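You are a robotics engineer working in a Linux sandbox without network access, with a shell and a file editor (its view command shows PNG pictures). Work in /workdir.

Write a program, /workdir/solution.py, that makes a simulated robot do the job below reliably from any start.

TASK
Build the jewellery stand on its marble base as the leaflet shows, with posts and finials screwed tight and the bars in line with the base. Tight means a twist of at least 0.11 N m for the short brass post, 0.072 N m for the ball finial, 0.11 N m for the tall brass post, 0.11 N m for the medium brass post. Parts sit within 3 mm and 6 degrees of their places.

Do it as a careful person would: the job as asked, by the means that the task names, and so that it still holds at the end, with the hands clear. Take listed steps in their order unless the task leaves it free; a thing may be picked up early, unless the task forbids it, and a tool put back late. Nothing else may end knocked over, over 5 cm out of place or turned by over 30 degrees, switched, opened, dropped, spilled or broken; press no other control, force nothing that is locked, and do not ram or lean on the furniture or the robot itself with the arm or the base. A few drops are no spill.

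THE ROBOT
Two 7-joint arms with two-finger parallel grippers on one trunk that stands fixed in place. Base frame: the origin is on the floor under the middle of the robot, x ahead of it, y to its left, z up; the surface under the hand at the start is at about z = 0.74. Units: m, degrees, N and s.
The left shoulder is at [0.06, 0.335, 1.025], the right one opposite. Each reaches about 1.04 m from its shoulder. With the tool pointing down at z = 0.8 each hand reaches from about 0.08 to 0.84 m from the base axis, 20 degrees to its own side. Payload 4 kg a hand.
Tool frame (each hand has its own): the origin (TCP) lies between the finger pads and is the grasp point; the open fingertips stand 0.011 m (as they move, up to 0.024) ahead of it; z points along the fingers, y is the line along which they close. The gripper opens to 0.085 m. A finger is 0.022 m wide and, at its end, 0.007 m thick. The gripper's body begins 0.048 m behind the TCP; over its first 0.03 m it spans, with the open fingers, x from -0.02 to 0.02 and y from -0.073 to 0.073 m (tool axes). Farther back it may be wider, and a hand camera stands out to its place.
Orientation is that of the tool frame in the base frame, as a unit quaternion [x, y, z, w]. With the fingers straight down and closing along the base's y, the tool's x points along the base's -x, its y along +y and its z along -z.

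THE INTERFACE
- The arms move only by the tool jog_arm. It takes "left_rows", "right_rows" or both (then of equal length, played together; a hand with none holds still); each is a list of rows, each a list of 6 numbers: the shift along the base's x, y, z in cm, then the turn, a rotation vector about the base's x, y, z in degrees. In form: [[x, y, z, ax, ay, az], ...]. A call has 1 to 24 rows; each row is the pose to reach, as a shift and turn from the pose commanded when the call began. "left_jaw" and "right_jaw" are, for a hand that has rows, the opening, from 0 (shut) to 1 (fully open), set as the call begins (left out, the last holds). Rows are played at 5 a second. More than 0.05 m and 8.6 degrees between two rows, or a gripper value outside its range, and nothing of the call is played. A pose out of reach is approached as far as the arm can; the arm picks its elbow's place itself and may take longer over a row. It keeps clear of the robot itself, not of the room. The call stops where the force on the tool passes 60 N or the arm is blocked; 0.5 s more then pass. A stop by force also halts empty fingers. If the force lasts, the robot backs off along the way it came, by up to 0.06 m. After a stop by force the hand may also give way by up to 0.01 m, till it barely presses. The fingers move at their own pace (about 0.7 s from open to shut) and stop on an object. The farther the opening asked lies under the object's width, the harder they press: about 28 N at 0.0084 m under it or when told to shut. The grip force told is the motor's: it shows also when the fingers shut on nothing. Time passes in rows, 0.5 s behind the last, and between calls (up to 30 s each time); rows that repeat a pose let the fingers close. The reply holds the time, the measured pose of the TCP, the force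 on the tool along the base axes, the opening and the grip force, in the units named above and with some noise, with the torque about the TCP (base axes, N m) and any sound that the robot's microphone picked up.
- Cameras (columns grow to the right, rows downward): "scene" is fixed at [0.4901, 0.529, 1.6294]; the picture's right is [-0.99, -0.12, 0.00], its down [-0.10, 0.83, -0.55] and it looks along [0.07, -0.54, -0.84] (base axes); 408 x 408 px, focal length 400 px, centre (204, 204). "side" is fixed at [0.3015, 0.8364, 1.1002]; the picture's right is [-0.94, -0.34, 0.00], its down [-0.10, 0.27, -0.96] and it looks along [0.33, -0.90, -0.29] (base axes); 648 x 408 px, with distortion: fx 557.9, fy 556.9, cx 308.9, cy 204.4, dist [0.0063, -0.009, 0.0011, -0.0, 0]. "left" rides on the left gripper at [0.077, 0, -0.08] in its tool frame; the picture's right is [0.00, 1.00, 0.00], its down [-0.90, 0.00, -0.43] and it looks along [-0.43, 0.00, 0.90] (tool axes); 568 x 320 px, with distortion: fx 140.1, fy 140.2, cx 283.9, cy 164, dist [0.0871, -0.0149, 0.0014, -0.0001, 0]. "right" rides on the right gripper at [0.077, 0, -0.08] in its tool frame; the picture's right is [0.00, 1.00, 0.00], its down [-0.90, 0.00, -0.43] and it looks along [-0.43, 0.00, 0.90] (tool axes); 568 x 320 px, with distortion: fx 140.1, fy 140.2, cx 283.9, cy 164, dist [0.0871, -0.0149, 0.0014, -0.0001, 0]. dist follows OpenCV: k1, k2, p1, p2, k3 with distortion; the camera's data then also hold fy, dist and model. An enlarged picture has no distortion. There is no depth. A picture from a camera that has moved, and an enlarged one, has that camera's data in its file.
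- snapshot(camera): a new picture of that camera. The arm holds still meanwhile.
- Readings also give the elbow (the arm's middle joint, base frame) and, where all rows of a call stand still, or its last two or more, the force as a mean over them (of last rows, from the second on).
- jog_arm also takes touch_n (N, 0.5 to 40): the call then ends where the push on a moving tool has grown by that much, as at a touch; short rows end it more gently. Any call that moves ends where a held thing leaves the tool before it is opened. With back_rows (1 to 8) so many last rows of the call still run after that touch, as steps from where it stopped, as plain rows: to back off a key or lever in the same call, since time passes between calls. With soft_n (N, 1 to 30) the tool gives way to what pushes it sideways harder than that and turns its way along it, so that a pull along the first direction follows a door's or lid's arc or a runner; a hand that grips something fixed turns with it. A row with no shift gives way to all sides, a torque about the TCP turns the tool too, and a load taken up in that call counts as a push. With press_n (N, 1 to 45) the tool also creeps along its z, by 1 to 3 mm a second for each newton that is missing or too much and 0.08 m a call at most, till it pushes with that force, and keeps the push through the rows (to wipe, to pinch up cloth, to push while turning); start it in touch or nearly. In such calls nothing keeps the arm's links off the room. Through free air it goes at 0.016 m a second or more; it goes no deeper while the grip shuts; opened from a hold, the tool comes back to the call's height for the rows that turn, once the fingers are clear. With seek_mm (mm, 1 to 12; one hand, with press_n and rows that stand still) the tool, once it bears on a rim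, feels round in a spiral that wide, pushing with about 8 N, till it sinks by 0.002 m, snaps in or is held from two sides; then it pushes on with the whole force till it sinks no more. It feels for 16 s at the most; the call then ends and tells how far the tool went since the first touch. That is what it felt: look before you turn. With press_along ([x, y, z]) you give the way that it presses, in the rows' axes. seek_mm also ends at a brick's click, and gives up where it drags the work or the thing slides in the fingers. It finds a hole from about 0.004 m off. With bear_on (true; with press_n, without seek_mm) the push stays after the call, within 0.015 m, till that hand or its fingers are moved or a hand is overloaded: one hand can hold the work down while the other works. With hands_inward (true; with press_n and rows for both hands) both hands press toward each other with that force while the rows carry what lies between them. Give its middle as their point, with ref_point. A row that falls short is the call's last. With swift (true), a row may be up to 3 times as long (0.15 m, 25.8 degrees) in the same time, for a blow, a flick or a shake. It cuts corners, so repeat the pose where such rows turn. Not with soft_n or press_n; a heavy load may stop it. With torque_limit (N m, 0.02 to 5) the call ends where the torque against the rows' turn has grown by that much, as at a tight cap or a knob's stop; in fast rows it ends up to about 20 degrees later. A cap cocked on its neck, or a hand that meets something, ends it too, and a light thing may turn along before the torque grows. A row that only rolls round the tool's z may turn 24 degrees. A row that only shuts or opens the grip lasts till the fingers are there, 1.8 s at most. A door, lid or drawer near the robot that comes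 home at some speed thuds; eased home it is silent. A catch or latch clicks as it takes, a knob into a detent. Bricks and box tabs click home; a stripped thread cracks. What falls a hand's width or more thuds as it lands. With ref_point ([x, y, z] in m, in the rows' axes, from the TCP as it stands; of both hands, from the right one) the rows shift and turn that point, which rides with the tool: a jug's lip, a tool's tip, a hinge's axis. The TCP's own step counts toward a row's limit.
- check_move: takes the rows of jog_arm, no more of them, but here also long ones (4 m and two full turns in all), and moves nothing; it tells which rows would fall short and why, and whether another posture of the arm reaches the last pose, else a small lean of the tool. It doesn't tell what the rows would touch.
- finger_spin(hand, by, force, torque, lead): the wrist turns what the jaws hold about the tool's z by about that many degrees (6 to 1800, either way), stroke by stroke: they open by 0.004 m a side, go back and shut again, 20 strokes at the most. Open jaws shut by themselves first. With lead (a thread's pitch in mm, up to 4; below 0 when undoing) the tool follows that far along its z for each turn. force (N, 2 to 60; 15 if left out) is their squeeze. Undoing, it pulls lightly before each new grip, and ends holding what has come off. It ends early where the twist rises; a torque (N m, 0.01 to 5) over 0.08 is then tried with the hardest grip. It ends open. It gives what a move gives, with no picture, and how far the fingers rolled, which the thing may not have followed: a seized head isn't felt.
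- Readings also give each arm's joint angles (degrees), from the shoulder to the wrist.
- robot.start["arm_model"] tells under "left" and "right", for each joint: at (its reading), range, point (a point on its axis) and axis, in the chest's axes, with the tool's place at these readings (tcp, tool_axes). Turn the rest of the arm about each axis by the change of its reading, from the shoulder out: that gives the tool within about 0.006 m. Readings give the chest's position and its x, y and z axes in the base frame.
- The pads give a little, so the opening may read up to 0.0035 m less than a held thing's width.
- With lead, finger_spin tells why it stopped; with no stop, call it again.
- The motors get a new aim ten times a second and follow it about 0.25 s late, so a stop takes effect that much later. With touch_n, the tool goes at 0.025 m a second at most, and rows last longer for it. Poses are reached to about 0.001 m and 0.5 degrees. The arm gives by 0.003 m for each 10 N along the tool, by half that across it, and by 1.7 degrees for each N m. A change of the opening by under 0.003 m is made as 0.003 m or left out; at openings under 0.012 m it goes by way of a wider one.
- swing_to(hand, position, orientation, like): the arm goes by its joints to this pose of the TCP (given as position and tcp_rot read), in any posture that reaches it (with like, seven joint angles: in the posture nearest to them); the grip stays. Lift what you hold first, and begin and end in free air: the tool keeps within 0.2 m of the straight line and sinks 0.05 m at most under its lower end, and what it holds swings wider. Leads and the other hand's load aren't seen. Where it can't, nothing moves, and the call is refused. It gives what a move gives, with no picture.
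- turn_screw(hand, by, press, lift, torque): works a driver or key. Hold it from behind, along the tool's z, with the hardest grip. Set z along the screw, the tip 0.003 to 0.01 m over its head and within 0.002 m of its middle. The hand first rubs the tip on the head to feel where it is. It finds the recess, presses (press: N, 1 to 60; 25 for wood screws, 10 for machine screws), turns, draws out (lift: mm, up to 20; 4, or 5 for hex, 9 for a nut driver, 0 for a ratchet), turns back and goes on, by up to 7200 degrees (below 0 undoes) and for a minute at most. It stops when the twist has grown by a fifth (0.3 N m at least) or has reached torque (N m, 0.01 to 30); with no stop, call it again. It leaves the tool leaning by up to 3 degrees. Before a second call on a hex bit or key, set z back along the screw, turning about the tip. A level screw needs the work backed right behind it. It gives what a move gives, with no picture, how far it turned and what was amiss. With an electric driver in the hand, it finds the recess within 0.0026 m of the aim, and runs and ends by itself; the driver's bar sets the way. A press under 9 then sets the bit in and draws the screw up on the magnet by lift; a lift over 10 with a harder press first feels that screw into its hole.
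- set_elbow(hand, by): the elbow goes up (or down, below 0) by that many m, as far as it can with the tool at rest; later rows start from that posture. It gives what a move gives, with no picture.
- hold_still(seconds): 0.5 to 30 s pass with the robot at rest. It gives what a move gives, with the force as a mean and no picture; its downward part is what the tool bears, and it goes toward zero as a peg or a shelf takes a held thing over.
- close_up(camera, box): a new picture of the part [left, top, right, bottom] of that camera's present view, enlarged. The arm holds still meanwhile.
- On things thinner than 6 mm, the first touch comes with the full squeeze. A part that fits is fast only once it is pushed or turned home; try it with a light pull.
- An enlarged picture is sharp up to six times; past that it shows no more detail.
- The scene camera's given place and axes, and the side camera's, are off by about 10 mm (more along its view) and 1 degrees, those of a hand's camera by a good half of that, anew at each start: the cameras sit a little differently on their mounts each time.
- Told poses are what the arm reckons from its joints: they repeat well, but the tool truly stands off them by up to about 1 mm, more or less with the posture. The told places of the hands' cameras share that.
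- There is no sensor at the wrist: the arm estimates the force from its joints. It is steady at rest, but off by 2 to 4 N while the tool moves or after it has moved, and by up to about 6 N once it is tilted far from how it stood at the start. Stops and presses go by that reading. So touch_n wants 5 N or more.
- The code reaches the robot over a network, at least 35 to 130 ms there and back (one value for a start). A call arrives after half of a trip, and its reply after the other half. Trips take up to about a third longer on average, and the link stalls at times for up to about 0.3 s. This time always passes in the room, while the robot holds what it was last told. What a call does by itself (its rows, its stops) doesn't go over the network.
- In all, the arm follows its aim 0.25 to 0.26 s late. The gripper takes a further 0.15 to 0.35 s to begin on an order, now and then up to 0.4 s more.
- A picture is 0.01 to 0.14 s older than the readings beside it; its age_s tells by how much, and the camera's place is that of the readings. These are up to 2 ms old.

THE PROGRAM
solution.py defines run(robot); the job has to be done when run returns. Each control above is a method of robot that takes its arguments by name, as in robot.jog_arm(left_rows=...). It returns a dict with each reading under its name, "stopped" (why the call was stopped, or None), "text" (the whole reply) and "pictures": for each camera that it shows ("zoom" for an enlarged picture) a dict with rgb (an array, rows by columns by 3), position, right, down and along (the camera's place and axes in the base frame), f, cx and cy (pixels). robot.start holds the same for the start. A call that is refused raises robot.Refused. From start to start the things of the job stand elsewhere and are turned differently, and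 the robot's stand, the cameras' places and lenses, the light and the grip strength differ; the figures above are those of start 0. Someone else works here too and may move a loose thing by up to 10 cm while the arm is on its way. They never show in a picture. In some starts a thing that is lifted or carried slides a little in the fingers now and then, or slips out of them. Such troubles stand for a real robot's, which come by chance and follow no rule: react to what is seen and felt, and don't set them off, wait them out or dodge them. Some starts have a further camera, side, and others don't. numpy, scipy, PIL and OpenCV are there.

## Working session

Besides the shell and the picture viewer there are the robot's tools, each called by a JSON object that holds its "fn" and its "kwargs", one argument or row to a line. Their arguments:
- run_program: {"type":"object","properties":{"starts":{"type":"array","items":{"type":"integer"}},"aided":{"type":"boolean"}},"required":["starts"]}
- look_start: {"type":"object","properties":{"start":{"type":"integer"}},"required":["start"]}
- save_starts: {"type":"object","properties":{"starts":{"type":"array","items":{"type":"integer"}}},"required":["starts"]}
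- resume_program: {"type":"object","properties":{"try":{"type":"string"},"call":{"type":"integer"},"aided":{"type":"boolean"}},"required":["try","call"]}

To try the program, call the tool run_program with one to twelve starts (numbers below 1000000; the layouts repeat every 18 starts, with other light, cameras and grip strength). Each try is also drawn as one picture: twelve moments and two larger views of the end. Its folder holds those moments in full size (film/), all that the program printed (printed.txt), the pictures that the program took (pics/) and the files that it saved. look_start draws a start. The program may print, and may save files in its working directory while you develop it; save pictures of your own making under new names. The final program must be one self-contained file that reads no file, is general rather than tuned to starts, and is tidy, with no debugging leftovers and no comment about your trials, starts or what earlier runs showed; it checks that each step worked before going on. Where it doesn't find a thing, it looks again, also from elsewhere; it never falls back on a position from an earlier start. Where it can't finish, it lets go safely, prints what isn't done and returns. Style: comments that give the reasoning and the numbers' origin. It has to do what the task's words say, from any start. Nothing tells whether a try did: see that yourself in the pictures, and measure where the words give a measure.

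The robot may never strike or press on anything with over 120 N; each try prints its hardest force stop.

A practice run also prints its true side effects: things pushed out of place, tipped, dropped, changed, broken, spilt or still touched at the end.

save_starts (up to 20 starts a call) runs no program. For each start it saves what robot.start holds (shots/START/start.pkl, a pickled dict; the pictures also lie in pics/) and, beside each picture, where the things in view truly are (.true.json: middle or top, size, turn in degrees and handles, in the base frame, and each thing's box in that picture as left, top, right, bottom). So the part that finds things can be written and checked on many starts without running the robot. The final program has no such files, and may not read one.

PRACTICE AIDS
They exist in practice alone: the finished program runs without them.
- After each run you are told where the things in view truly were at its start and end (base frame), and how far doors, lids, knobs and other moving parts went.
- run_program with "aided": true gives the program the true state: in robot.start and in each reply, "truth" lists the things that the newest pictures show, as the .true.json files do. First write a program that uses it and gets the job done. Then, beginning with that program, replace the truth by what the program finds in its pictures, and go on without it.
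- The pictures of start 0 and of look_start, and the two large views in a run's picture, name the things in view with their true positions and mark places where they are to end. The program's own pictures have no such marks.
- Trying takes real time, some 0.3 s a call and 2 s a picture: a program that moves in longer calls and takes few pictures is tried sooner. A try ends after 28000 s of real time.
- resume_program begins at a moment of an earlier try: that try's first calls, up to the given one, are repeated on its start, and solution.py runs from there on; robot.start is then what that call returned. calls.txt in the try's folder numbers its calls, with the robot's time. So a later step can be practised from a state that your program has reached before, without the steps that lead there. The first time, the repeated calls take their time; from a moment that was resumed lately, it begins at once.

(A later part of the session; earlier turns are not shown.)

View /workdir/tmp/a.png

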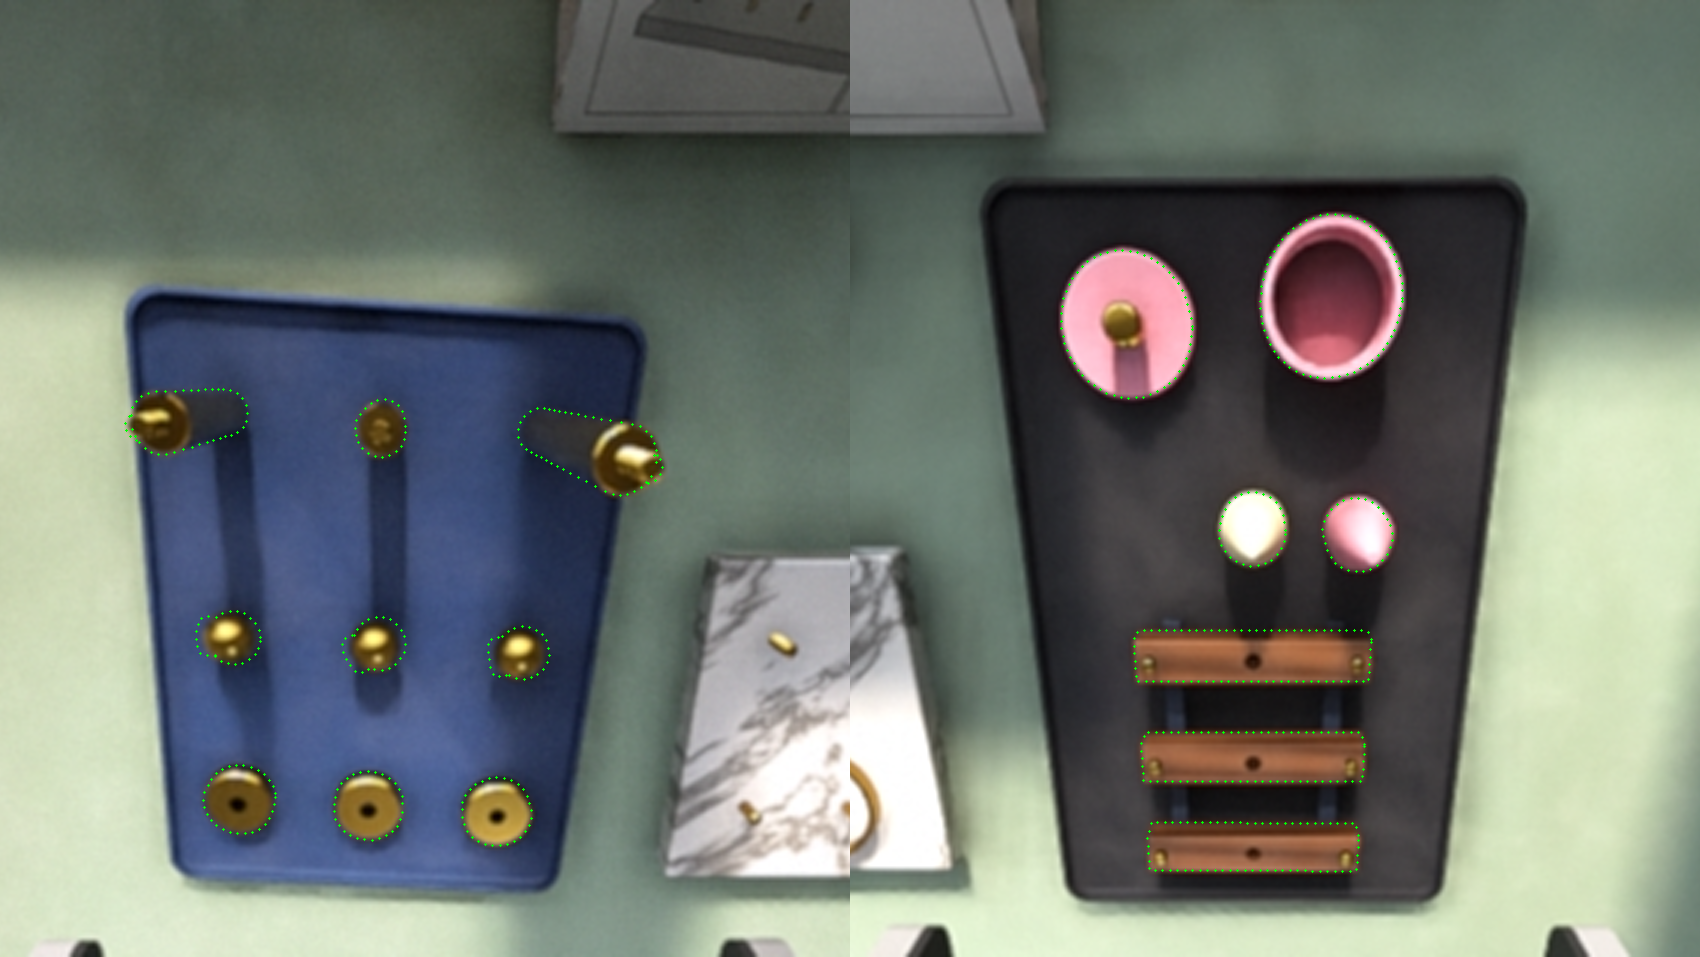

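```bash
cd /workdir && ls -la . src dev runs | head -100 && cat src/p0_head.py src/p1_things.py
```

```text
.:
total 40
drwxr-xr-x  9 agent agent 4096 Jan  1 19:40 .
drwxr-xr-x 22 root  root  4096 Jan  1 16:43 ..
drwxr-xr-x  2 agent agent 4096 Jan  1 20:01 dev
drwxr-xr-x  2 agent agent 4096 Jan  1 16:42 pics
drwxr-xr-x 26 agent agent 4096 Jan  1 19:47 runs
drwxr-xr-x 20 agent agent 4096 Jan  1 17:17 shots
-rw-r--r--  1 agent agent 3921 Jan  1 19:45 solution.py
drwxr-xr-x  2 agent agent 4096 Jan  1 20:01 src
drwxr-xr-x  3 agent agent 4096 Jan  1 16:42 start0
drwxr-xr-x  2 agent agent 4096 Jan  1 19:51 tmp

dev:
total 96
drwxr-xr-x 2 agent agent 4096 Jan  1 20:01 .
drwxr-xr-x 9 agent agent 4096 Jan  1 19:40 ..
-rw-r--r-- 1 agent agent 4320 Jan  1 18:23 core0.py
-rw-r--r-- 1 agent agent 3061 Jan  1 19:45 d1.py
-rw-r--r-- 1 agent agent 1437 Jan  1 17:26 e1.py
-rw-r--r-- 1 agent agent 1469 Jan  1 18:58 e10.py
-rw-r--r-- 1 agent agent 1842 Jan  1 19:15 e11.py
-rw-r--r-- 1 agent agent 2405 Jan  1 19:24 e12.py
-rw-r--r-- 1 agent agent 2341 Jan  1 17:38 e2.py
-rw-r--r-- 1 agent agent 1998 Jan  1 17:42 e3.py
-rw-r--r-- 1 agent agent 2530 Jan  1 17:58 e4.py
-rw-r--r-- 1 agent agent 2808 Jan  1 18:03 e5.py
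-rw-r--r-- 1 agent agent 3635 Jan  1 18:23 e6.py
-rw-r--r-- 1 agent agent 1516 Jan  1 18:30 e7.py
-rw-r--r-- 1 agent agent 2869 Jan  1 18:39 e8.py
-rw-r--r-- 1 agent agent 1667 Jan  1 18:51 e9.py
-rw-r--r-- 1 agent agent 5822 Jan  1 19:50 v1.py
-rw-r--r-- 1 agent agent 3570 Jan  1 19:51 v2.py
-rw-r--r-- 1 agent agent  882 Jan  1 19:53 v3.py
-rw-r--r-- 1 agent agent  935 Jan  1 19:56 v4.py
-rw-r--r-- 1 agent agent 2275 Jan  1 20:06 v5.py
-rw-r--r-- 1 agent agent 1621 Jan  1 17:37 vis0.py

runs:
total 104
drwxr-xr-x 26 agent agent 4096 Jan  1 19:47 .
drwxr-xr-x  9 agent agent 4096 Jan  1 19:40 ..
drwxr-xr-x  4 agent agent 4096 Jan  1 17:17 002_start0
drwxr-xr-x  4 agent agent 4096 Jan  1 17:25 003_start13
drwxr-xr-x  4 agent agent 4096 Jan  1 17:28 004_start0
drwxr-xr-x  4 agent agent 4096 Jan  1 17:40 005_start0
drwxr-xr-x  4 agent agent 4096 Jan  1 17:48 006_start0
drwxr-xr-x  4 agent agent 4096 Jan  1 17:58 007_start0
drwxr-xr-x  4 agent agent 4096 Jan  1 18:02 008_start0
drwxr-xr-x  4 agent agent 4096 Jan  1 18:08 009_start0
drwxr-xr-x  4 agent agent 4096 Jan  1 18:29 010_start0
drwxr-xr-x  4 agent agent 4096 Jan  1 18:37 011_start0
drwxr-xr-x  4 agent agent 4096 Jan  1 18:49 012_start0
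drwxr-xr-x  4 agent agent 4096 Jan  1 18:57 013_start0
drwxr-xr-x  4 agent agent 4096 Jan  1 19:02 014_start0
drwxr-xr-x  4 agent agent 4096 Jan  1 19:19 015_start0
drwxr-xr-x  4 agent agent 4096 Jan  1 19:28 016_start0
drwxr-xr-x  4 agent agent 4096 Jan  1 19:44 018_start2
drwxr-xr-x  4 agent agent 4096 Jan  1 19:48 019_start10
drwxr-xr-x  4 agent agent 4096 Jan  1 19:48 019_start19
drwxr-xr-x  4 agent agent 4096 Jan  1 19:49 019_start23
drwxr-xr-x  4 agent agent 4096 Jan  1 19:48 019_start27
drwxr-xr-x  4 agent agent 4096 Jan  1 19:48 019_start33
drwxr-xr-x  4 agent agent 4096 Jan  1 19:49 019_start38
drwxr-xr-x  4 agent agent 4096 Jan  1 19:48 019_start47
drwxr-xr-x  4 agent agent 4096 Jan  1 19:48 019_start7

src:
total 40
drwxr-xr-x 2 agent agent  4096 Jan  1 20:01 .
drwxr-xr-x 9 agent agent  4096 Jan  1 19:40 ..
-rw-r--r-- 1 agent agent  1228 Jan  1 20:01 p0_head.py
-rw-r--r-- 1 agent agent  5746 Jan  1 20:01 p1_things.py
-rw-r--r-- 1 agent agent 20171 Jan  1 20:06 p2_vision.py
"""Builds the jewellery stand with two arms and their hand cameras."""
from itertools import product

import cv2
import numpy as np
from scipy import ndimage
from scipy.optimize import least_squares
from scipy.spatial import ConvexHull
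from scipy.spatial.transform import Rotation

MM = 0.001
UP = np.array([0.0, 0.0, 1.0])
DOWN = np.diag([-1.0, 1.0, -1.0])  # the tool's axes with the fingers straight down
TABLE = 0.74


class Trouble(Exception):
    """A step did not work; the message says what was seen or felt."""


def turned(axes, degrees):
    return Rotation.from_euler(axes, degrees, degrees=True).as_matrix()


def length(vectors):
    return np.linalg.norm(vectors, axis=-1)


def unit(vectors):
    return vectors / length(vectors)[..., None]


def azimuth(vectors):
    return np.degrees(np.arctan2(vectors[..., 1], vectors[..., 0]))


def wrapped(degrees, period=360):
    return (degrees + period / 2) % period - period / 2


def grid(centre, half, step):
    """Points over a level rectangle; rows run along x and columns along y."""
    x, y = (middle + np.arange(-reach, reach + step / 2, step) for middle, reach in zip(centre, half))
    return np.stack(np.broadcast_arrays(x[:, None], y, centre[2]), -1)


# ---------------------------------------------------------------------------------------------
# The things. Their sizes are those of the kit, in mm; their places come from the pictures alone.
# ---------------------------------------------------------------------------------------------

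def lathe(*profile, y=0):
    """The corners of a round, convex piece with these (radius, height) pairs."""
    around = turned("z", np.arange(0, 360, 11.25)[:, None])[:, :, 0]
    return np.vstack([radius * around + [0, y, height] for radius, height in profile]) * MM


def block(x, y, z):
    """The corners of a box with these (from, to) pairs."""
    return np.array(list(product(x, y, z))) * MM


def edge_points(hull):
    """Points along the creases of a convex hull, at most 4 mm apart."""
    for face, neighbours, plane in zip(hull.simplices, hull.neighbors, hull.equations):
        for corner, neighbour in enumerate(neighbours):
            if plane[:3] @ hull.equations[neighbour, :3] < 0.999:
                a, b = hull.points[np.delete(face, corner)]
                yield np.linspace(a, b, int(length(b - a) / (4 * MM)) + 2)


class Shape:
    """A form of convex pieces, with its origin in the middle of its underside and z up.

    trim: pieces of another colour than the rest.  lying: its tilts at rest on its side.
    width: where it is gripped.  tips: the least height of the fingertips over its underside.
    waist: the least height of the pads' point of contact.  bite: that point's way from the tips.
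    """

    def __init__(self, *pieces, trim=(), lying=(), width=0, tips=2, waist=0, bite=14):
        self.pieces, self.trim, self.lying = pieces, trim, lying
        self.width, self.tips, self.waist, self.bite = width * MM, tips * MM, waist * MM, bite * MM
        hulls = [ConvexHull(piece) for piece in (*pieces, *trim)]
        self.planes = [np.unique(hull.equations.round(6), axis=0) for hull in hulls]
        points = np.vstack([run for hull in hulls for run in edge_points(hull)])
        self.cloud = points[np.unique((points / (4 * MM)).round(), axis=0, return_index=True)[1]]
        self.low, self.high = points.min(0), points.max(0)
        self.middle, self.height = (self.low + self.high) / 2, self.high[2]

    def gap(self, points, pieces=None):
        """How far points lie outside the form, or its first few pieces; below zero inside."""
        return np.min([(points @ planes[:, :3].T + planes[:, 3]).max(-1) for planes in self.planes[:pieces]], 0)


def post_shape(shaft):
    return Shape(lathe((8, 0), (8, shaft - 1), (7, shaft)), lathe((3, shaft), (3, shaft + 20), (2, shaft + 21)),
                 lying=(90,), width=16, waist=shaft - 12)


def tray_shape(x, y):
    """Only a tray's rim can be in the way; it stands 11 mm over the table."""
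    return Shape(*(block((side * x, side * (x - 3)), (-y, y), (0, 11)) for side in (-1, 1)),
                 *(block((-x, x), (side * y, side * (y - 3)), (0, 11)) for side in (-1, 1)))


BALL = [(11 * np.sin(angle), 13 - 11 * np.cos(angle)) for angle in np.linspace(0.5, 3.1, 12)]
COLLAR = Shape(lathe((16, 0), (16, 8.5), (14.5, 10)), width=32)
POSTS = {"short": post_shape(60), "tall": post_shape(130), "medium": post_shape(95)}  # from left to right
BAR = Shape(block((-9, 9), (-49, 49), (0, 14)), trim=[lathe((3, 14), (3, 20), y=y) for y in (-43, 43)], width=18)
FINIAL = Shape(lathe(*BALL), lathe((8, 0), (8, 5)), lying=(76.6,), width=22, waist=13, bite=6)
CONE = Shape(lathe((13, 0), (13, 18), (3.5, 55), (2, 56)), lying=(104.4,), width=26, tips=2.5)
POT = Shape(lathe((24, 0), (24, 26)), lying=(90,), width=48, tips=10)
LID = Shape(lathe((23.5, 6), (23.5, 10)), lathe((19, 0), (19, 6)), trim=[lathe((7, 10), (7, 26))], width=14, tips=12)
STUD = Shape(lathe((3, 0), (3, 16.5), (2, 17.5)))
PEG = Shape(lathe((3, 0), (3, 13), (2, 14)))
RING = Shape(lathe((28.5, 0), (28.5, 7)))
SPIGOT_END = Shape(lathe((3, 0), (3, 6), (2, 7)))  # what shows of a post above its bar
MARBLE = Shape(block((-70, 70), (-135, 135), (-20, 0)))
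TRAYS = {"blue": tray_shape(125, 95), "dark": tray_shape(150, 95)}
# The leaflet is an A3 board that leans back by 30 degrees on a wedge.
LEAFLET = Shape(np.vstack([block((0, 150), (-210, 210), (0,)), block((150,), (-210, 210), (260,))]))

# On the marble, from its middle (x away from the robot, y to the left), from left to right.
STUDS = np.array([[39, 107.5, 0], [39, 0, 0], [39, -107.5, 0]]) * MM
PEGS = np.array([[-39, 105.4, 0], [-39, 58.1, 0], [-39, 10.8, 0]]) * MM
RING_PLACE = np.array([-39, -80.5, 0]) * MM
MARBLE_TOP = TABLE + 20 * MM
LEVELS = TABLE + np.array([0, 5, 11, 20]) * MM  # the table, a tray's floor, its rails, the marble


class Thing:
    """A shape at a place: foot is the middle of its underside, turn holds its axes."""

    def __init__(self, name, shape, colour, foot=None, turn=np.eye(3)):
        self.name, self.shape, self.colour, self.foot, self.turn = name, shape, colour, foot, turn

    def copy(self):
        return Thing(self.name, self.shape, self.colour, self.foot, self.turn)

    def placed(self, points):
        return points @ self.turn.T + self.foot

    def gap(self, points):
        return self.shape.gap((points - self.foot) @ self.turn)

    @property
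    def middle(self):
        return self.placed(self.shape.middle)

    @property
    def bottom(self):
        return self.placed(self.shape.cloud)[:, 2].min()

    @property
    def top(self):
        return self.placed(self.shape.cloud)[:, 2].max()

    @property
    def upright(self):
        return self.turn[2, 2] > 0.9

    @property
    def yaw(self):
        return azimuth(self.turn[:, 1]) - 90

    def hulls(self):
        return [self.placed(piece) for piece in (*self.shape.pieces, *self.shape.trim)]
```

```bash
cd /workdir && cat src/p2_vision.py
```

```text
# ---------------------------------------------------------------------------------------------
# Seeing
# ---------------------------------------------------------------------------------------------

# Typical tones of the materials (see tones), taken against the white of the marble.
PALETTE = {
    "brass": [(1.15, 0.32, -1.0), (0.7, 0.22, -1.0), (0.35, 0.14, -1.6), (0.6, 0.2, 0.0)],
    "walnut": [(0.6, -0.04, -0.9)],
    "pink": [(0.3, -0.28, -0.6), (0.15, -0.16, 0.1)],
    "teal": [(-1.05, 0.5, -1.1), (-0.65, 0.33, -1.1)],
    "cream": [(0.27, 0.06, -0.3), (0.2, 0.05, 0.2)],
    "table": [(-0.03, 0.12, -0.3), (-0.03, 0.12, -1.0)],
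    "white": [(0.0, 0.0, 0.0), (0.03, 0.0, -0.7)],
    "dark": [(-0.05, -0.02, -1.35)],
    "blue": [(-0.58, -0.09, -0.9)],
}
TONE_WEIGHTS = np.float32([1, 2.5, 0.2])  # the green axis spreads least, brightness goes with the light


def tones(rgb):
    """Red against blue, green against both, and brightness, as logarithms: shade barely moves the first two."""
    red, green, blue = np.moveaxis(np.log(cv2.GaussianBlur(rgb.astype(np.float32), (0, 0), 0.8) + 8), 2, 0)
    return np.dstack([red - blue, green - (red + blue) / 2, (red + green + blue) / 3])


class Camera:
    """What calibrate() learns of a hand's camera."""

    def __init__(self):
        self.offset = np.zeros(7)  # shift and turn on its mount, in its own axes; the arm's error in height
        self.white = np.float32([0, 0, 5.3])  # the marble's tones


class View:
    """An enlarged picture; blinds are the convex pieces of the hand that are in it."""

    def __init__(self, camera, picture, blinds=()):
        self.camera, self.rgb, self.blinds = camera, picture["rgb"], blinds
        self.told_place = np.array(picture["position"])
        told_axes = np.array([picture["right"], picture["down"], picture["along"]]).T
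        self.told_axes = Rotation.from_matrix(told_axes).as_matrix()
        self.focal = picture["f"]
        self.centre = np.array([picture["cx"], picture["cy"]]) - 0.5  # OpenCV counts from a pixel's middle
        self.correct(camera.offset)

    def correct(self, offset):
        self.place = self.told_place + self.told_axes @ offset[:3] + UP * offset[6]
        self.axes = self.told_axes @ Rotation.from_rotvec(offset[3:6]).as_matrix()

    def tones(self):
        return tones(self.rgb) - self.camera.white

    def materials(self):
        """For each material, the picture of where it shows."""
        seen = self.tones()
        far = np.array([np.min([length((seen - np.float32(tone)) * TONE_WEIGHTS) for tone in typical], 0)
                        for typical in PALETTE.values()])
        return {name: np.float32(far.argmin(0) == index) for index, name in enumerate(PALETTE)}

    def pixels(self, points):
        local = (points - self.place) @ self.axes
        return local[..., :2] / np.maximum(local[..., 2:], 5 * MM) * self.focal + self.centre

    def on_level(self, pixels, height):
        rays = (pixels - self.centre) / self.focal @ self.axes[:, :2].T + self.axes[:, 2]
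        return self.place + rays * (height - self.place[2]) / rays[..., 2:]

    def sample(self, image, points):
        """The image laid out on a level grid of points."""
        rows, columns = np.array(points.shape[:2]) - 1
        corners = np.array([[0, 0], [columns, 0], [0, rows], [columns, rows]])
        local = (points[corners[:, 1], corners[:, 0]] - self.place) @ self.axes
        steps = np.array([(local[1] - local[0]) / columns, (local[2] - local[0]) / rows, local[0]]).T
        lens = np.array([[self.focal, 0, self.centre[0]], [0, self.focal, self.centre[1]], [0, 0, 1]])
        flat = cv2.warpPerspective(image, lens @ steps, (columns + 1, rows + 1),
                                   flags=cv2.INTER_LINEAR | cv2.WARP_INVERSE_MAP)
        flat[(points - self.place) @ self.axes[:, 2] < 0] = 0
        return flat

    def cover(self, hulls):
        """The picture of where convex pieces show."""
        mask = np.zeros(self.rgb.shape[:2], np.uint8)
        for hull in hulls:
            cv2.fillConvexPoly(mask, cv2.convexHull(self.pixels(hull).round().astype(np.int32)), 1)
        return mask

    def hidden(self, hulls=()):
        """The picture of what the hand and other pieces hide, with a margin."""
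        return cv2.dilate(self.cover([*self.blinds, *hulls]), np.ones((7, 7), np.uint8))


def shares(views, images, points):
    """The mean over the views of their images, on a level grid; the last channel tells where there is a view."""
    total = sum(view.sample(image, points) for view, image in zip(views, images))
    return total / np.maximum(total[..., -1:], 0.9)


def with_seen(view, layers):
    """Layers of a view stacked with the mask of what it sees, for shares()."""
    return np.dstack([*layers, np.ones(view.rgb.shape[:2])]).astype(np.float32) * (1 - view.hidden())[..., None]


def best_rectangle(inside, outside, points, half):
    """The middle and turn of the rectangle that best holds one map and is ringed by another, and its score (0 to 2)."""
    step = points[1, 0, 0] - points[0, 0, 0]
    kernel = grid((0, 0, 0), [step * np.ceil((np.hypot(*half) + 0.015) / step)] * 2, step)
    found = []
    for yaw in range(-40, 41):
        beyond = (np.abs(kernel @ turned("z", yaw))[..., :2] - half).max(-1)
        bands = [(beyond <= 0) & (beyond > -0.03), (beyond > 0) & (beyond < 0.015)]
        score = sum(cv2.filter2D(image, -1, band / band.sum(), borderType=cv2.BORDER_CONSTANT)
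                    for image, band in zip((inside, outside), bands))
        best = np.unravel_index(score.argmax(), score.shape)
        found.append((points[best], turned("z", yaw), score[best]))
    return max(found, key=lambda rectangle: rectangle[2])


def find_marble(views):
    """The marble is the pale, colourless rectangle; the table's own tone stands in for a white balance."""
    images = []
    for view in views:
        seen = view.tones()
        table = np.median(seen[(seen[..., 1] > 0.05) & (seen[..., 2] > -1)], 0)
        redder, greener, brighter = np.moveaxis(seen - table, 2, 0)
        images.append(with_seen(view, [(np.abs(redder) < 0.25) & (greener < -0.07) & (brighter > -0.4)]))
    points = grid((0.6, 0, MARBLE_TOP), (0.3, 0.45), 2 * MM)
    pale = shares(views, images, points)[..., 0]
    foot, turn, score = best_rectangle(pale, 1 - pale, points, MARBLE.high[:2])
    return Thing("marble", MARBLE, "white", foot, turn) if score > 1.35 else None


def find_fixtures(views, marble):
    """The trays and the leaflet, which the hands have to keep clear of."""
    names = ["blue", "dark", "white", "table"]
    images = [with_seen(view, [materials[name] for name in names])
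              for view in views for materials in [view.materials()]]
    points = grid((0.66, 0, TABLE + 5 * MM), (0.34, 0.65), 2 * MM)
    blue, dark, white, table, seen = np.moveaxis(shares(views, images, points), 2, 0)
    found = []
    for name, share in (("blue", blue), ("dark", dark)):
        middle, turn, score = best_rectangle(share, table, points, TRAYS[name].high[:2])
        if score > 1.1:
            found.append(Thing("tray", TRAYS[name], name, np.r_[middle[:2], TABLE], turn))
    # Of the leaflet only the front edge and the ends show against the table.
    middle, turn, score = best_rectangle((white + dark) * (marble.gap(points) > 0.1), table, points, (0.03, LEAFLET.high[1]))
    if score > 0.9:
        found.append(Thing("leaflet", LEAFLET, "white", np.r_[(middle - 0.03 * turn[:, 0])[:2], TABLE], turn))
    return found


def match_veins(views, marble, step, reach):
    """Rows of (view, other view, pixel in one, pixel in the other) that show the same bit of the marble's veins."""
    half = 16
    local = grid((0, 0, 0), (0.09, 0.155), step)
    points = marble.placed(local)
    maps = []
    for view in views:
        top = view.sample(view.tones() + 9, points) - 9
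        usable = (np.abs(local[..., :2]) < MARBLE.high[:2] - 4 * MM).all(-1) & (top[..., 2] > -1.1)
        usable &= np.abs(top[..., :2]).max(-1) < 0.3  # the brass pins stand off the plane
        veins = cv2.GaussianBlur(top[..., 2], (0, 0), 1.2) - cv2.GaussianBlur(top[..., 2], (0, 0), 6)
        maps.append((veins, ndimage.minimum_filter(usable, 2 * half + 3, mode="constant")))
    matches = []
    for a, (veins, usable) in enumerate(maps):
        corners = cv2.goodFeaturesToTrack(veins, 25, 0.05, half, mask=usable.astype(np.uint8), blockSize=15)
        corners = [] if corners is None else corners[:, 0, ::-1].astype(int)
        for (row, column), (b, (other, also_usable)) in product(corners, enumerate(maps)):
            patch = veins[row - half:row + half + 1, column - half:column + half + 1]
            top, left = max(row - half - reach, 0), max(column - half - reach, 0)
            window = other[top:row + half + reach + 1, left:column + half + reach + 1]
            score = cv2.matchTemplate(window, patch, cv2.TM_CCOEFF_NORMED)
            i, j = np.unravel_index(score.argmax(), score.shape)
            there = (top + i + half, left + j + half)
            peaked = score[i, j] > 0.8 and 0 < i < score.shape[0] - 1 and 0 < j < score.shape[1] - 1
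            if a != b and peaked and also_usable[there]:
                finer = [(p - r) / (2 * (p + r - 2 * q)) for p, q, r in (score[i - 1:i + 2, j], score[i, j - 1:j + 2])]
                point = points[there] + marble.turn[:, :2] @ finer * step
                matches.append((a, b, *views[a].pixels(points[row, column]), *views[b].pixels(point)))
    return np.array(matches)


def calibrate(camera, views, marble):
    """Sets the camera's offset so that views from all round agree on the veins; returns what is left over, in mm."""
    def apart(offset):
        gaps = np.zeros((len(matches), 3))
        for index, view in enumerate(views):
            view.correct(offset)
            first, second = matches[:, 0] == index, matches[:, 1] == index
            gaps[first] += view.on_level(matches[first, 2:4], MARBLE_TOP)
            gaps[second] -= view.on_level(matches[second, 4:6], MARBLE_TOP)
        return np.r_[gaps[:, :2].ravel(), offset[6]] / MM

    for step, reach in ((0.8 * MM, 30), (0.4 * MM, 8), (0.4 * MM, 4)):
        matches = match_veins(views, marble, step, reach)
        if len(matches) < 30:
            return np.inf
        camera.offset = least_squares(apart, camera.offset, loss="soft_l1", f_scale=0.3, x_scale=MM).x
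        left_over = np.median(np.abs(apart(camera.offset)))
    points = grid(marble.foot, (0.05, 0.11), 2 * MM)
    seen = np.vstack([view.sample(tones(view.rgb), points) for view in views])
    camera.white = np.median(seen[seen[..., 2] > 4.2], 0)
    return left_over


def outline(view, thing, hidden):
    """Points on the thing's outline that the view shows, with the outline's outward normals in the picture."""
    points, normals = [], []
    for piece in map(thing.placed, thing.shape.pieces):
        pixels = view.pixels(piece)
        ring = cv2.convexHull(pixels.astype(np.float32), returnPoints=False)[:, 0]
        ring = np.r_[ring, ring[0]]
        sides = np.diff(pixels[ring], axis=0)
        way = np.r_[0, np.cumsum(length(sides))]
        at = np.arange(0.5, way[-1], max(2.5, way[-1] / 200))
        points.append(np.array([np.interp(at, way, values) for values in piece[ring].T]).T)
        normals.append(unit(sides[np.searchsorted(way, at) - 1, ::-1] * [1, -1]))
    points, normals = np.vstack(points), np.vstack(normals)
    blocked = np.pad((hidden | view.cover(thing.hulls()))[3:-3, 3:-3], 3, constant_values=1)
    column, row = np.clip(view.pixels(points) + 2.5 * normals, 0, np.array(blocked.shape[::-1]) - 1).round().astype(int).T
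    shown = blocked[row, column] == 0
    return points[shown], normals[shown]


def find_edges(seen, pixels, normals, colour, reach):
    """How far out along each normal the colour gives way to what lies beyond it; NaN where it does not.

    seen holds the tones and the plain colours of the picture.
    """
    if not len(pixels):
        return np.zeros(0)
    steps = np.arange(-2 * reach - 8, 2 * reach + 9) / 2
    lines = (pixels[:, None] + normals[:, None] * steps[:, None]).astype(np.float32)
    profile, plain = (cv2.remap(image, lines[..., 0], lines[..., 1], cv2.INTER_CUBIC, borderMode=cv2.BORDER_REPLICATE)
                      for image in seen)
    profile = profile[..., :2] * TONE_WEIGHTS[:2]
    beyond = profile[:, -4:].mean(1, keepdims=True)
    toward = np.float32(PALETTE[colour][0][:2]) * TONE_WEIGHTS[:2] - beyond
    contrast = length(toward) + 1e-6
    # Part of the contrast counts in full: brass mirrors what is round it and so is dull at its sides.
    inside = np.clip(((profile - beyond) * toward).sum(-1) / contrast / np.minimum(0.8 * contrast, 0.45), 0, 1)
    rise = ndimage.correlate1d(inside, np.r_[1:7, 0, -6:0] / 21, axis=1, mode="nearest")
    rough = steps[(rise * np.exp(-0.25 * (steps / reach) ** 2)).argmax(1)]
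    # Blur carries a bright colour outward, so the edge itself is the steepest step close by.
    slope = length(ndimage.correlate1d(plain, [1, 1, 0, -1, -1], axis=1, mode="nearest"))
    fine = steps[(slope * np.exp(-((steps + 0.5 - rough[:, None]) / 3) ** 2)).argmax(1)]
    return np.where((rise.max(1) > 0.3) & (contrast[:, 0] > 0.15), fine, np.nan)


def shifts(*ways):
    return [np.r_[way, 0, 0, 0] for way in ways]


def turns(*ways):
    return [np.r_[0, 0, 0, way] for way in ways]


def fit(thing, views, freedom, others=(), reaches=(5, 3, 1.5, 1)):
    """Moves the thing till its outline lies on the edges in the views.

    freedom lists the ways in which it may move (shifts, and turns about its middle), each as large
    as its likely error; reaches are the search widths of the rounds, in mm.
    Returns for each view how many points of the outline it confirms, and how many it shows.
    """
    def moved(amounts):
        change = amounts @ freedom
        turn = Rotation.from_rotvec(change[3:]).as_matrix() @ start.turn
        return start.middle + change[:3] - turn @ thing.shape.middle, turn

    def misfit(amounts):
        thing.foot, thing.turn = moved(amounts)
        return np.concatenate([(view.pixels(thing.placed(local)) * normals).sum(1) - edges
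                               for view, (local, normals, edges) in zip(views, sightings)] + [amounts / 2])

    start, freedom, amounts = thing.copy(), np.array(freedom), np.zeros(len(freedom))
    seen, hidden, scales = [], [], []
    for view in views:
        far = length(thing.middle - view.place)
        nearer = [hull for other in others if length(other.middle - view.place) < far for hull in other.hulls()]
        seen.append((view.tones(), np.float32(view.rgb)))
        hidden.append(view.hidden(nearer))
        scales.append(view.focal * MM / max((thing.middle - view.place) @ view.axes[:, 2], 0.05))
    for reach in reaches:
        sightings, shown = [], []
        for view, image, mask, scale in zip(views, seen, hidden, scales):
            points, normals = outline(view, thing, mask)
            pixels = view.pixels(points)
            out = find_edges(image, pixels, normals, thing.colour, 2 + round(reach * scale))
            found = np.isfinite(out)
            sightings.append((((points - thing.foot) @ thing.turn)[found], normals[found],
                              ((pixels * normals).sum(1) + out)[found]))
            shown.append(len(points))
        amounts = least_squares(misfit, amounts, loss="cauchy", f_scale=max(1, reach * max(scales) / 4)).x
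        errors = misfit(amounts)
    errors = np.split(np.abs(errors), np.cumsum([len(edges) for _, _, edges in sightings]))
    return np.array([(error < 1.2 + 0.3 * scale).sum() for error, scale in zip(errors, scales)]), np.array(shown)


def fit_at_rest(thing, views, others=(), reaches=(5, 3, 1.5, 1)):
    """Fits a loose thing, then sets it on the level nearest to that fit. Returns as fit() does."""
    freedom = shifts([5 * MM, 0, 0], [0, 5 * MM, 0])
    if thing.shape is BAR or not thing.upright:
        freedom += turns(0.2 * UP)
    fit(thing, views, freedom + shifts(4 * MM * UP), others, reaches)
    drops = thing.bottom - LEVELS
    thing.foot = thing.foot - UP * drops[np.abs(drops).argmin()]
    return fit(thing, views, freedom, others, (2, 1, 1))


def guesses(part):
    """The ways in which a part can rest, each with points inside it and in a shell round it, from its middle."""
    shape = part.shape
    step = 3 * MM
    points = np.stack(np.meshgrid(*(np.arange(-n, n + 1) * step for n in
                                    ((shape.high - shape.low) / 2 / step + 3).astype(int))), -1).reshape(-1, 3)
    gap = shape.gap(points + shape.middle, len(shape.pieces))
    choose = np.random.default_rng(0).permutation
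    for tilt in (0, *shape.lying):
        for yaw in range(0, 360, 15) if tilt else range(-90, 90, 10) if shape is BAR else [0]:
            turn = turned("ZY", [yaw, tilt])
            height = -((shape.cloud - shape.middle) @ turn[2]).min()
            beside = (gap > 3 * MM) & (gap < 7 * MM) & (points @ turn[2] > 2 * MM - height)
            yield turn, height, choose(points[gap < -MM])[:150] @ turn.T, choose(points[beside])[:250] @ turn.T


def find_parts(views, parts, others):
    """Things like these parts that show in the views, best first, leaving out what the others account for.

    Each point in space gets the share of the views that show a colour there; a part is where its
    own space is full of its colour and the shell round it is not.
    """
    step, level_step = 2 * MM, 4 * MM
    colours = sorted({part.colour for part in parts})
    points = grid((0.62, 0, TABLE), (0.3, 0.65), step)
    materials = [view.materials() for view in views]
    spaces = {}
    for colour in colours:
        images = [with_seen(view, [shown[colour]]) for view, shown in zip(views, materials)]
        tallest = max(part.shape.height for part in parts if part.colour == colour)
        spaces[colour] = np.dstack([shares(views, images, points + UP * height)[..., 0]
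                                    for height in np.arange(0, tallest + 0.035, level_step)])
    offers = []
    for part in {(part.shape, part.colour): part for part in parts}.values():
        space = spaces[part.colour]
        last = np.array(space.shape) - 1
        cells = np.argwhere(space.max(2) > 0.5)
        for (turn, height, inside, shell), floor in product(guesses(part), LEVELS[[1, 3]]):
            middle = floor + height - TABLE
            kept = cells[space[cells[:, 0], cells[:, 1], round(middle / level_step)] > 0.1]
            means = []
            for offsets in (inside, shell):
                steps = ((offsets + UP * middle) / [step, step, level_step]).round().astype(int)
                x, y = (np.clip(kept[:, axis, None] + steps[:, axis], 0, last[axis]) for axis in (0, 1))
                means.append(space[x, y, np.clip(steps[:, 2], 0, last[2])].mean(1))
            scores = means[0] - means[1]
            offers += [(score, part, points[tuple(cell)] + UP * middle, turn)
                       for score, cell in zip(scores[scores > 0.2], kept[scores > 0.2])]
    offers.sort(key=lambda offer: -offer[0])
    middles = np.array([offer[2] for offer in offers]).reshape(-1, 3)
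    free = np.ones(len(offers), bool)
    for other in others:
        free &= other.gap(middles) > 4 * MM
    found = []
    for index, (score, part, middle, turn) in enumerate(offers):
        alike = [sum(each.shape is part.shape and each.colour == part.colour for each in group) for group in (found, parts)]
        if not free[index] or alike[0] == alike[1]:
            continue
        thing = Thing(part.name, part.shape, part.colour, middle - turn @ part.shape.middle, turn)
        confirmed, shown = fit_at_rest(thing, views, [*others, *found])
        thing.dbg = (score, confirmed.sum() / max(shown.sum(), 1))
        if confirmed.sum() > 0.4 * shown.sum():
            found.append(thing)
            free &= thing.gap(middles) > 6 * MM
        else:
            free &= (length(middles - middle) > 0.015) | np.array([offer[1] is not part for offer in offers])
    return found
```

```bash
cd /workdir && cat dev/d1.py && cat dev/v5.py
```

```text
import pickle
np.set_printoptions(precision=4,suppress=True,linewidth=200)
def frames(poses): return turned("ZYX", np.asarray(poses)[..., 3:]) @ DOWN
LOG=[]
class H:
    def __init__(s,robot,side):
        s.robot,s.side=robot,side; s.sign=1 if side=='left' else -1; s.sh=np.array([.06,.335*s.sign,1.025]); s.read(robot.start)
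        p=robot.start['pictures'][side]; s.pic0=p
        s.Rm=s.R.T@np.array([p['right'],p['down'],p['along']]).T; s.pm=s.R.T@(np.array(p['position'])-s.p)
    def read(s,r):
        s.r=r; s.p=np.array(r[s.side+'_position']); s.R=Rotation.from_quat(r[s.side+'_tcp_rot']).as_matrix()
        a=Rotation.from_matrix(s.R@DOWN).as_euler('ZYX',degrees=True); g=azimuth(s.p-s.sh)+180-s.sign*r[s.side+'_joint angles'][6]
        a[0]=g+wrapped(a[0]-g); s.pose=np.r_[s.p,a]
    def go(s,pose):
        pose=np.array(pose,float)
        while True:
            d=pose-s.pose; n=int(np.ceil(max(np.linalg.norm(d[:3])/.045,np.abs(d[3:]).sum()/8.2,1)))
            P=s.pose+d*np.arange(1,n+1)[:,None]/n; P=np.vstack([P,P[-1:]])[:24]
            rows=np.c_[(P[:,:3]-s.p)*100,Rotation.from_matrix(frames(P)@s.R.T).as_rotvec(degrees=True)]
            s.read(s.robot.jog_arm(**{s.side+'_rows':rows.tolist()}))
            if s.r['stopped']: print('STOP',s.r['stopped']); break
            if n<=24: break
        e=s.pose-pose
        if np.abs(e[:3]).max()>.003 or np.abs(e[3:]).max()>1.5: print('short',s.side,pose,e)
    def zoom(s,point,k,tag):
        p=s.pic0; q=s.Rm.T@(s.R.T@(np.array(point)-s.p)-s.pm); x=q[:2]/q[2]; r2=x@x; k1,k2=p['dist'][:2]; x=x*(1+k1*r2+k2*r2*r2)
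        hw,hh=284/k,160/k
        u=np.clip(p['cx']+p['f']*x[0],hw,568-hw); v=np.clip(p['cy']+p['f']*x[1],hh,320-hh)
        r=s.robot.close_up(camera=s.side,box=[float(u-hw),float(v-hh),float(u+hw),float(v+hh)])
        LOG.append(dict(pic=r['pictures']['zoom'],p=s.p,R=s.R,side=s.side,truth=r.get('truth'),tag=tag,w=s.r[s.side+'_grip_width']))
def run(robot):
    L,R=H(robot,'left'),H(robot,'right')

    for h in (L,R): h.go([.38,.48*h.sign,1.02,180,0,0])
    for h in (L,R):
        for x,y,tilt,ax in ((.63,.45,0,.68),(.63,.27,0,.68),(.63,.09,0,.68),(.50,.09,20,.62),(.50,.27,20,.62),(.50,.45,20,.62)):
            y*=h.sign
            h.go([x,y,1.0,180,tilt,0]); h.zoom([ax,y,.74],1.8,'survey')
        if h is L:
            c=np.array([t['centre'] for e in LOG for t in e['truth'] if 'collar' in t['name']]); c=np.unique(c.round(2),axis=0).mean(0)
            m=np.array([c[0]+.036,c[1]-.28,.76]); print(m)
        for tw,z,tilt in ((45,.88,-15),(90,.86,0),(135,.92,0),(180,.88,20),(225,.92,0),(270,.86,0),(315,.90,0)):
            aim=m+[-.0,.04*h.sign,0]; yaw=azimuth(aim-h.sh)+tw; F=frames([0,0,0,yaw,tilt,0])
            d=F@[-.3,0,1]; cam=aim-d*((z+.08-.76)/-d[2]); p=cam-F@h.pm
            h.go([*p,yaw,tilt,0]); h.zoom(aim,3,'calib')
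        h.go([*h.p[:2],.99,*h.pose[3:]]); h.go([.38,.48*h.sign,1.02,180,0,0])
    LOG.append(dict(tag='start',start={k:v for k,v in robot.start.items()}))
    pickle.dump(LOG,open('log.pkl','wb')); print('t',R.r['t'])
import sys,glob,pickle,time
for f in ('p0_head','p1_things','p2_vision'): exec(open(f'src/{f}.py').read())
np.set_printoptions(precision=4,suppress=True,linewidth=200)
def kit():
    P=[Thing('collar',COLLAR,'brass') for _ in range(3)]+[Thing(n,s,'brass') for n,s in POSTS.items()]+[Thing('bar',BAR,'walnut') for _ in range(3)]+[Thing('finial',FINIAL,'brass') for _ in range(3)]
    return P+[Thing(c+' cone',CONE,c) for c in ('pink','teal','cream')]+[Thing('pot',POT,'pink'),Thing('lid',LID,'pink')]
for f in sorted(glob.glob('runs/019_start%s/log.pkl'%(sys.argv[1] if len(sys.argv)>1 else '*'))):
    LOG=pickle.load(open(f,'rb'))[:-1]; cams=dict(left=Camera(),right=Camera())
    def views(tag,side=None): return [View(cams[e['side']],e['pic'],[block((-11,11),(s*42,s*58),(-30,11))@e['R'].T+e['p'] for s in (-1,1)]) for e in LOG if e['tag']==tag and side in (None,e['side'])]
    t=time.time(); marble=find_marble(views('survey')); print(f,marble.foot,marble.yaw,end=' ')
    print([calibrate(cams[s],views('calib',s),marble).round(2) for s in cams],round(time.time()-t,1))
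    V=views('survey'); t=time.time(); fx=find_fixtures(V,marble); print([(t.name,t.foot[:2].round(3).tolist(),round(t.yaw)) for t in fx],round(time.time()-t,1))
    pins=[Thing('pin',s,'brass',marble.placed(p)) for s,ps in ((STUD,STUDS),(PEG,PEGS),(RING,[RING_PLACE])) for p in ps]
    t=time.time(); F=find_parts(V,kit(),pins); print(len(F),round(time.time()-t,1))
    T=[t for e in LOG for t in e['truth']]
    o=[]
    for th in F:
        tr=min(T,key=lambda t:np.linalg.norm(t['centre']-th.middle)); e=(th.middle-tr['centre'])*1000
        ok=th.name.split()[-1] in tr['name'] and (np.abs(e).max()<3 or np.abs(e[1])>55)
        o.append(f"{th.name}:{th.dbg[0]:.2f}/{th.dbg[1]:.2f}"+('' if ok else f" !!{tr['name']}{e.round(1)}"))
    print('  ',' '.join(o))

    if len(sys.argv)>2:
        ims=[]
        for v in [V[i] for i in eval(sys.argv[2])]:
            im=cv2.resize(v.rgb,None,fx=3,fy=3,interpolation=cv2.INTER_CUBIC)
            for th in F:
                p,n=outline(v,th,v.hidden())
                for q in v.pixels(p): cv2.circle(im,tuple(np.round(q*3+1).astype(int)),1,(0,255,0),-1)
            ims.append(im[:,450:1300,::-1])
        cv2.imwrite('tmp/a.png',np.hstack(ims))
```

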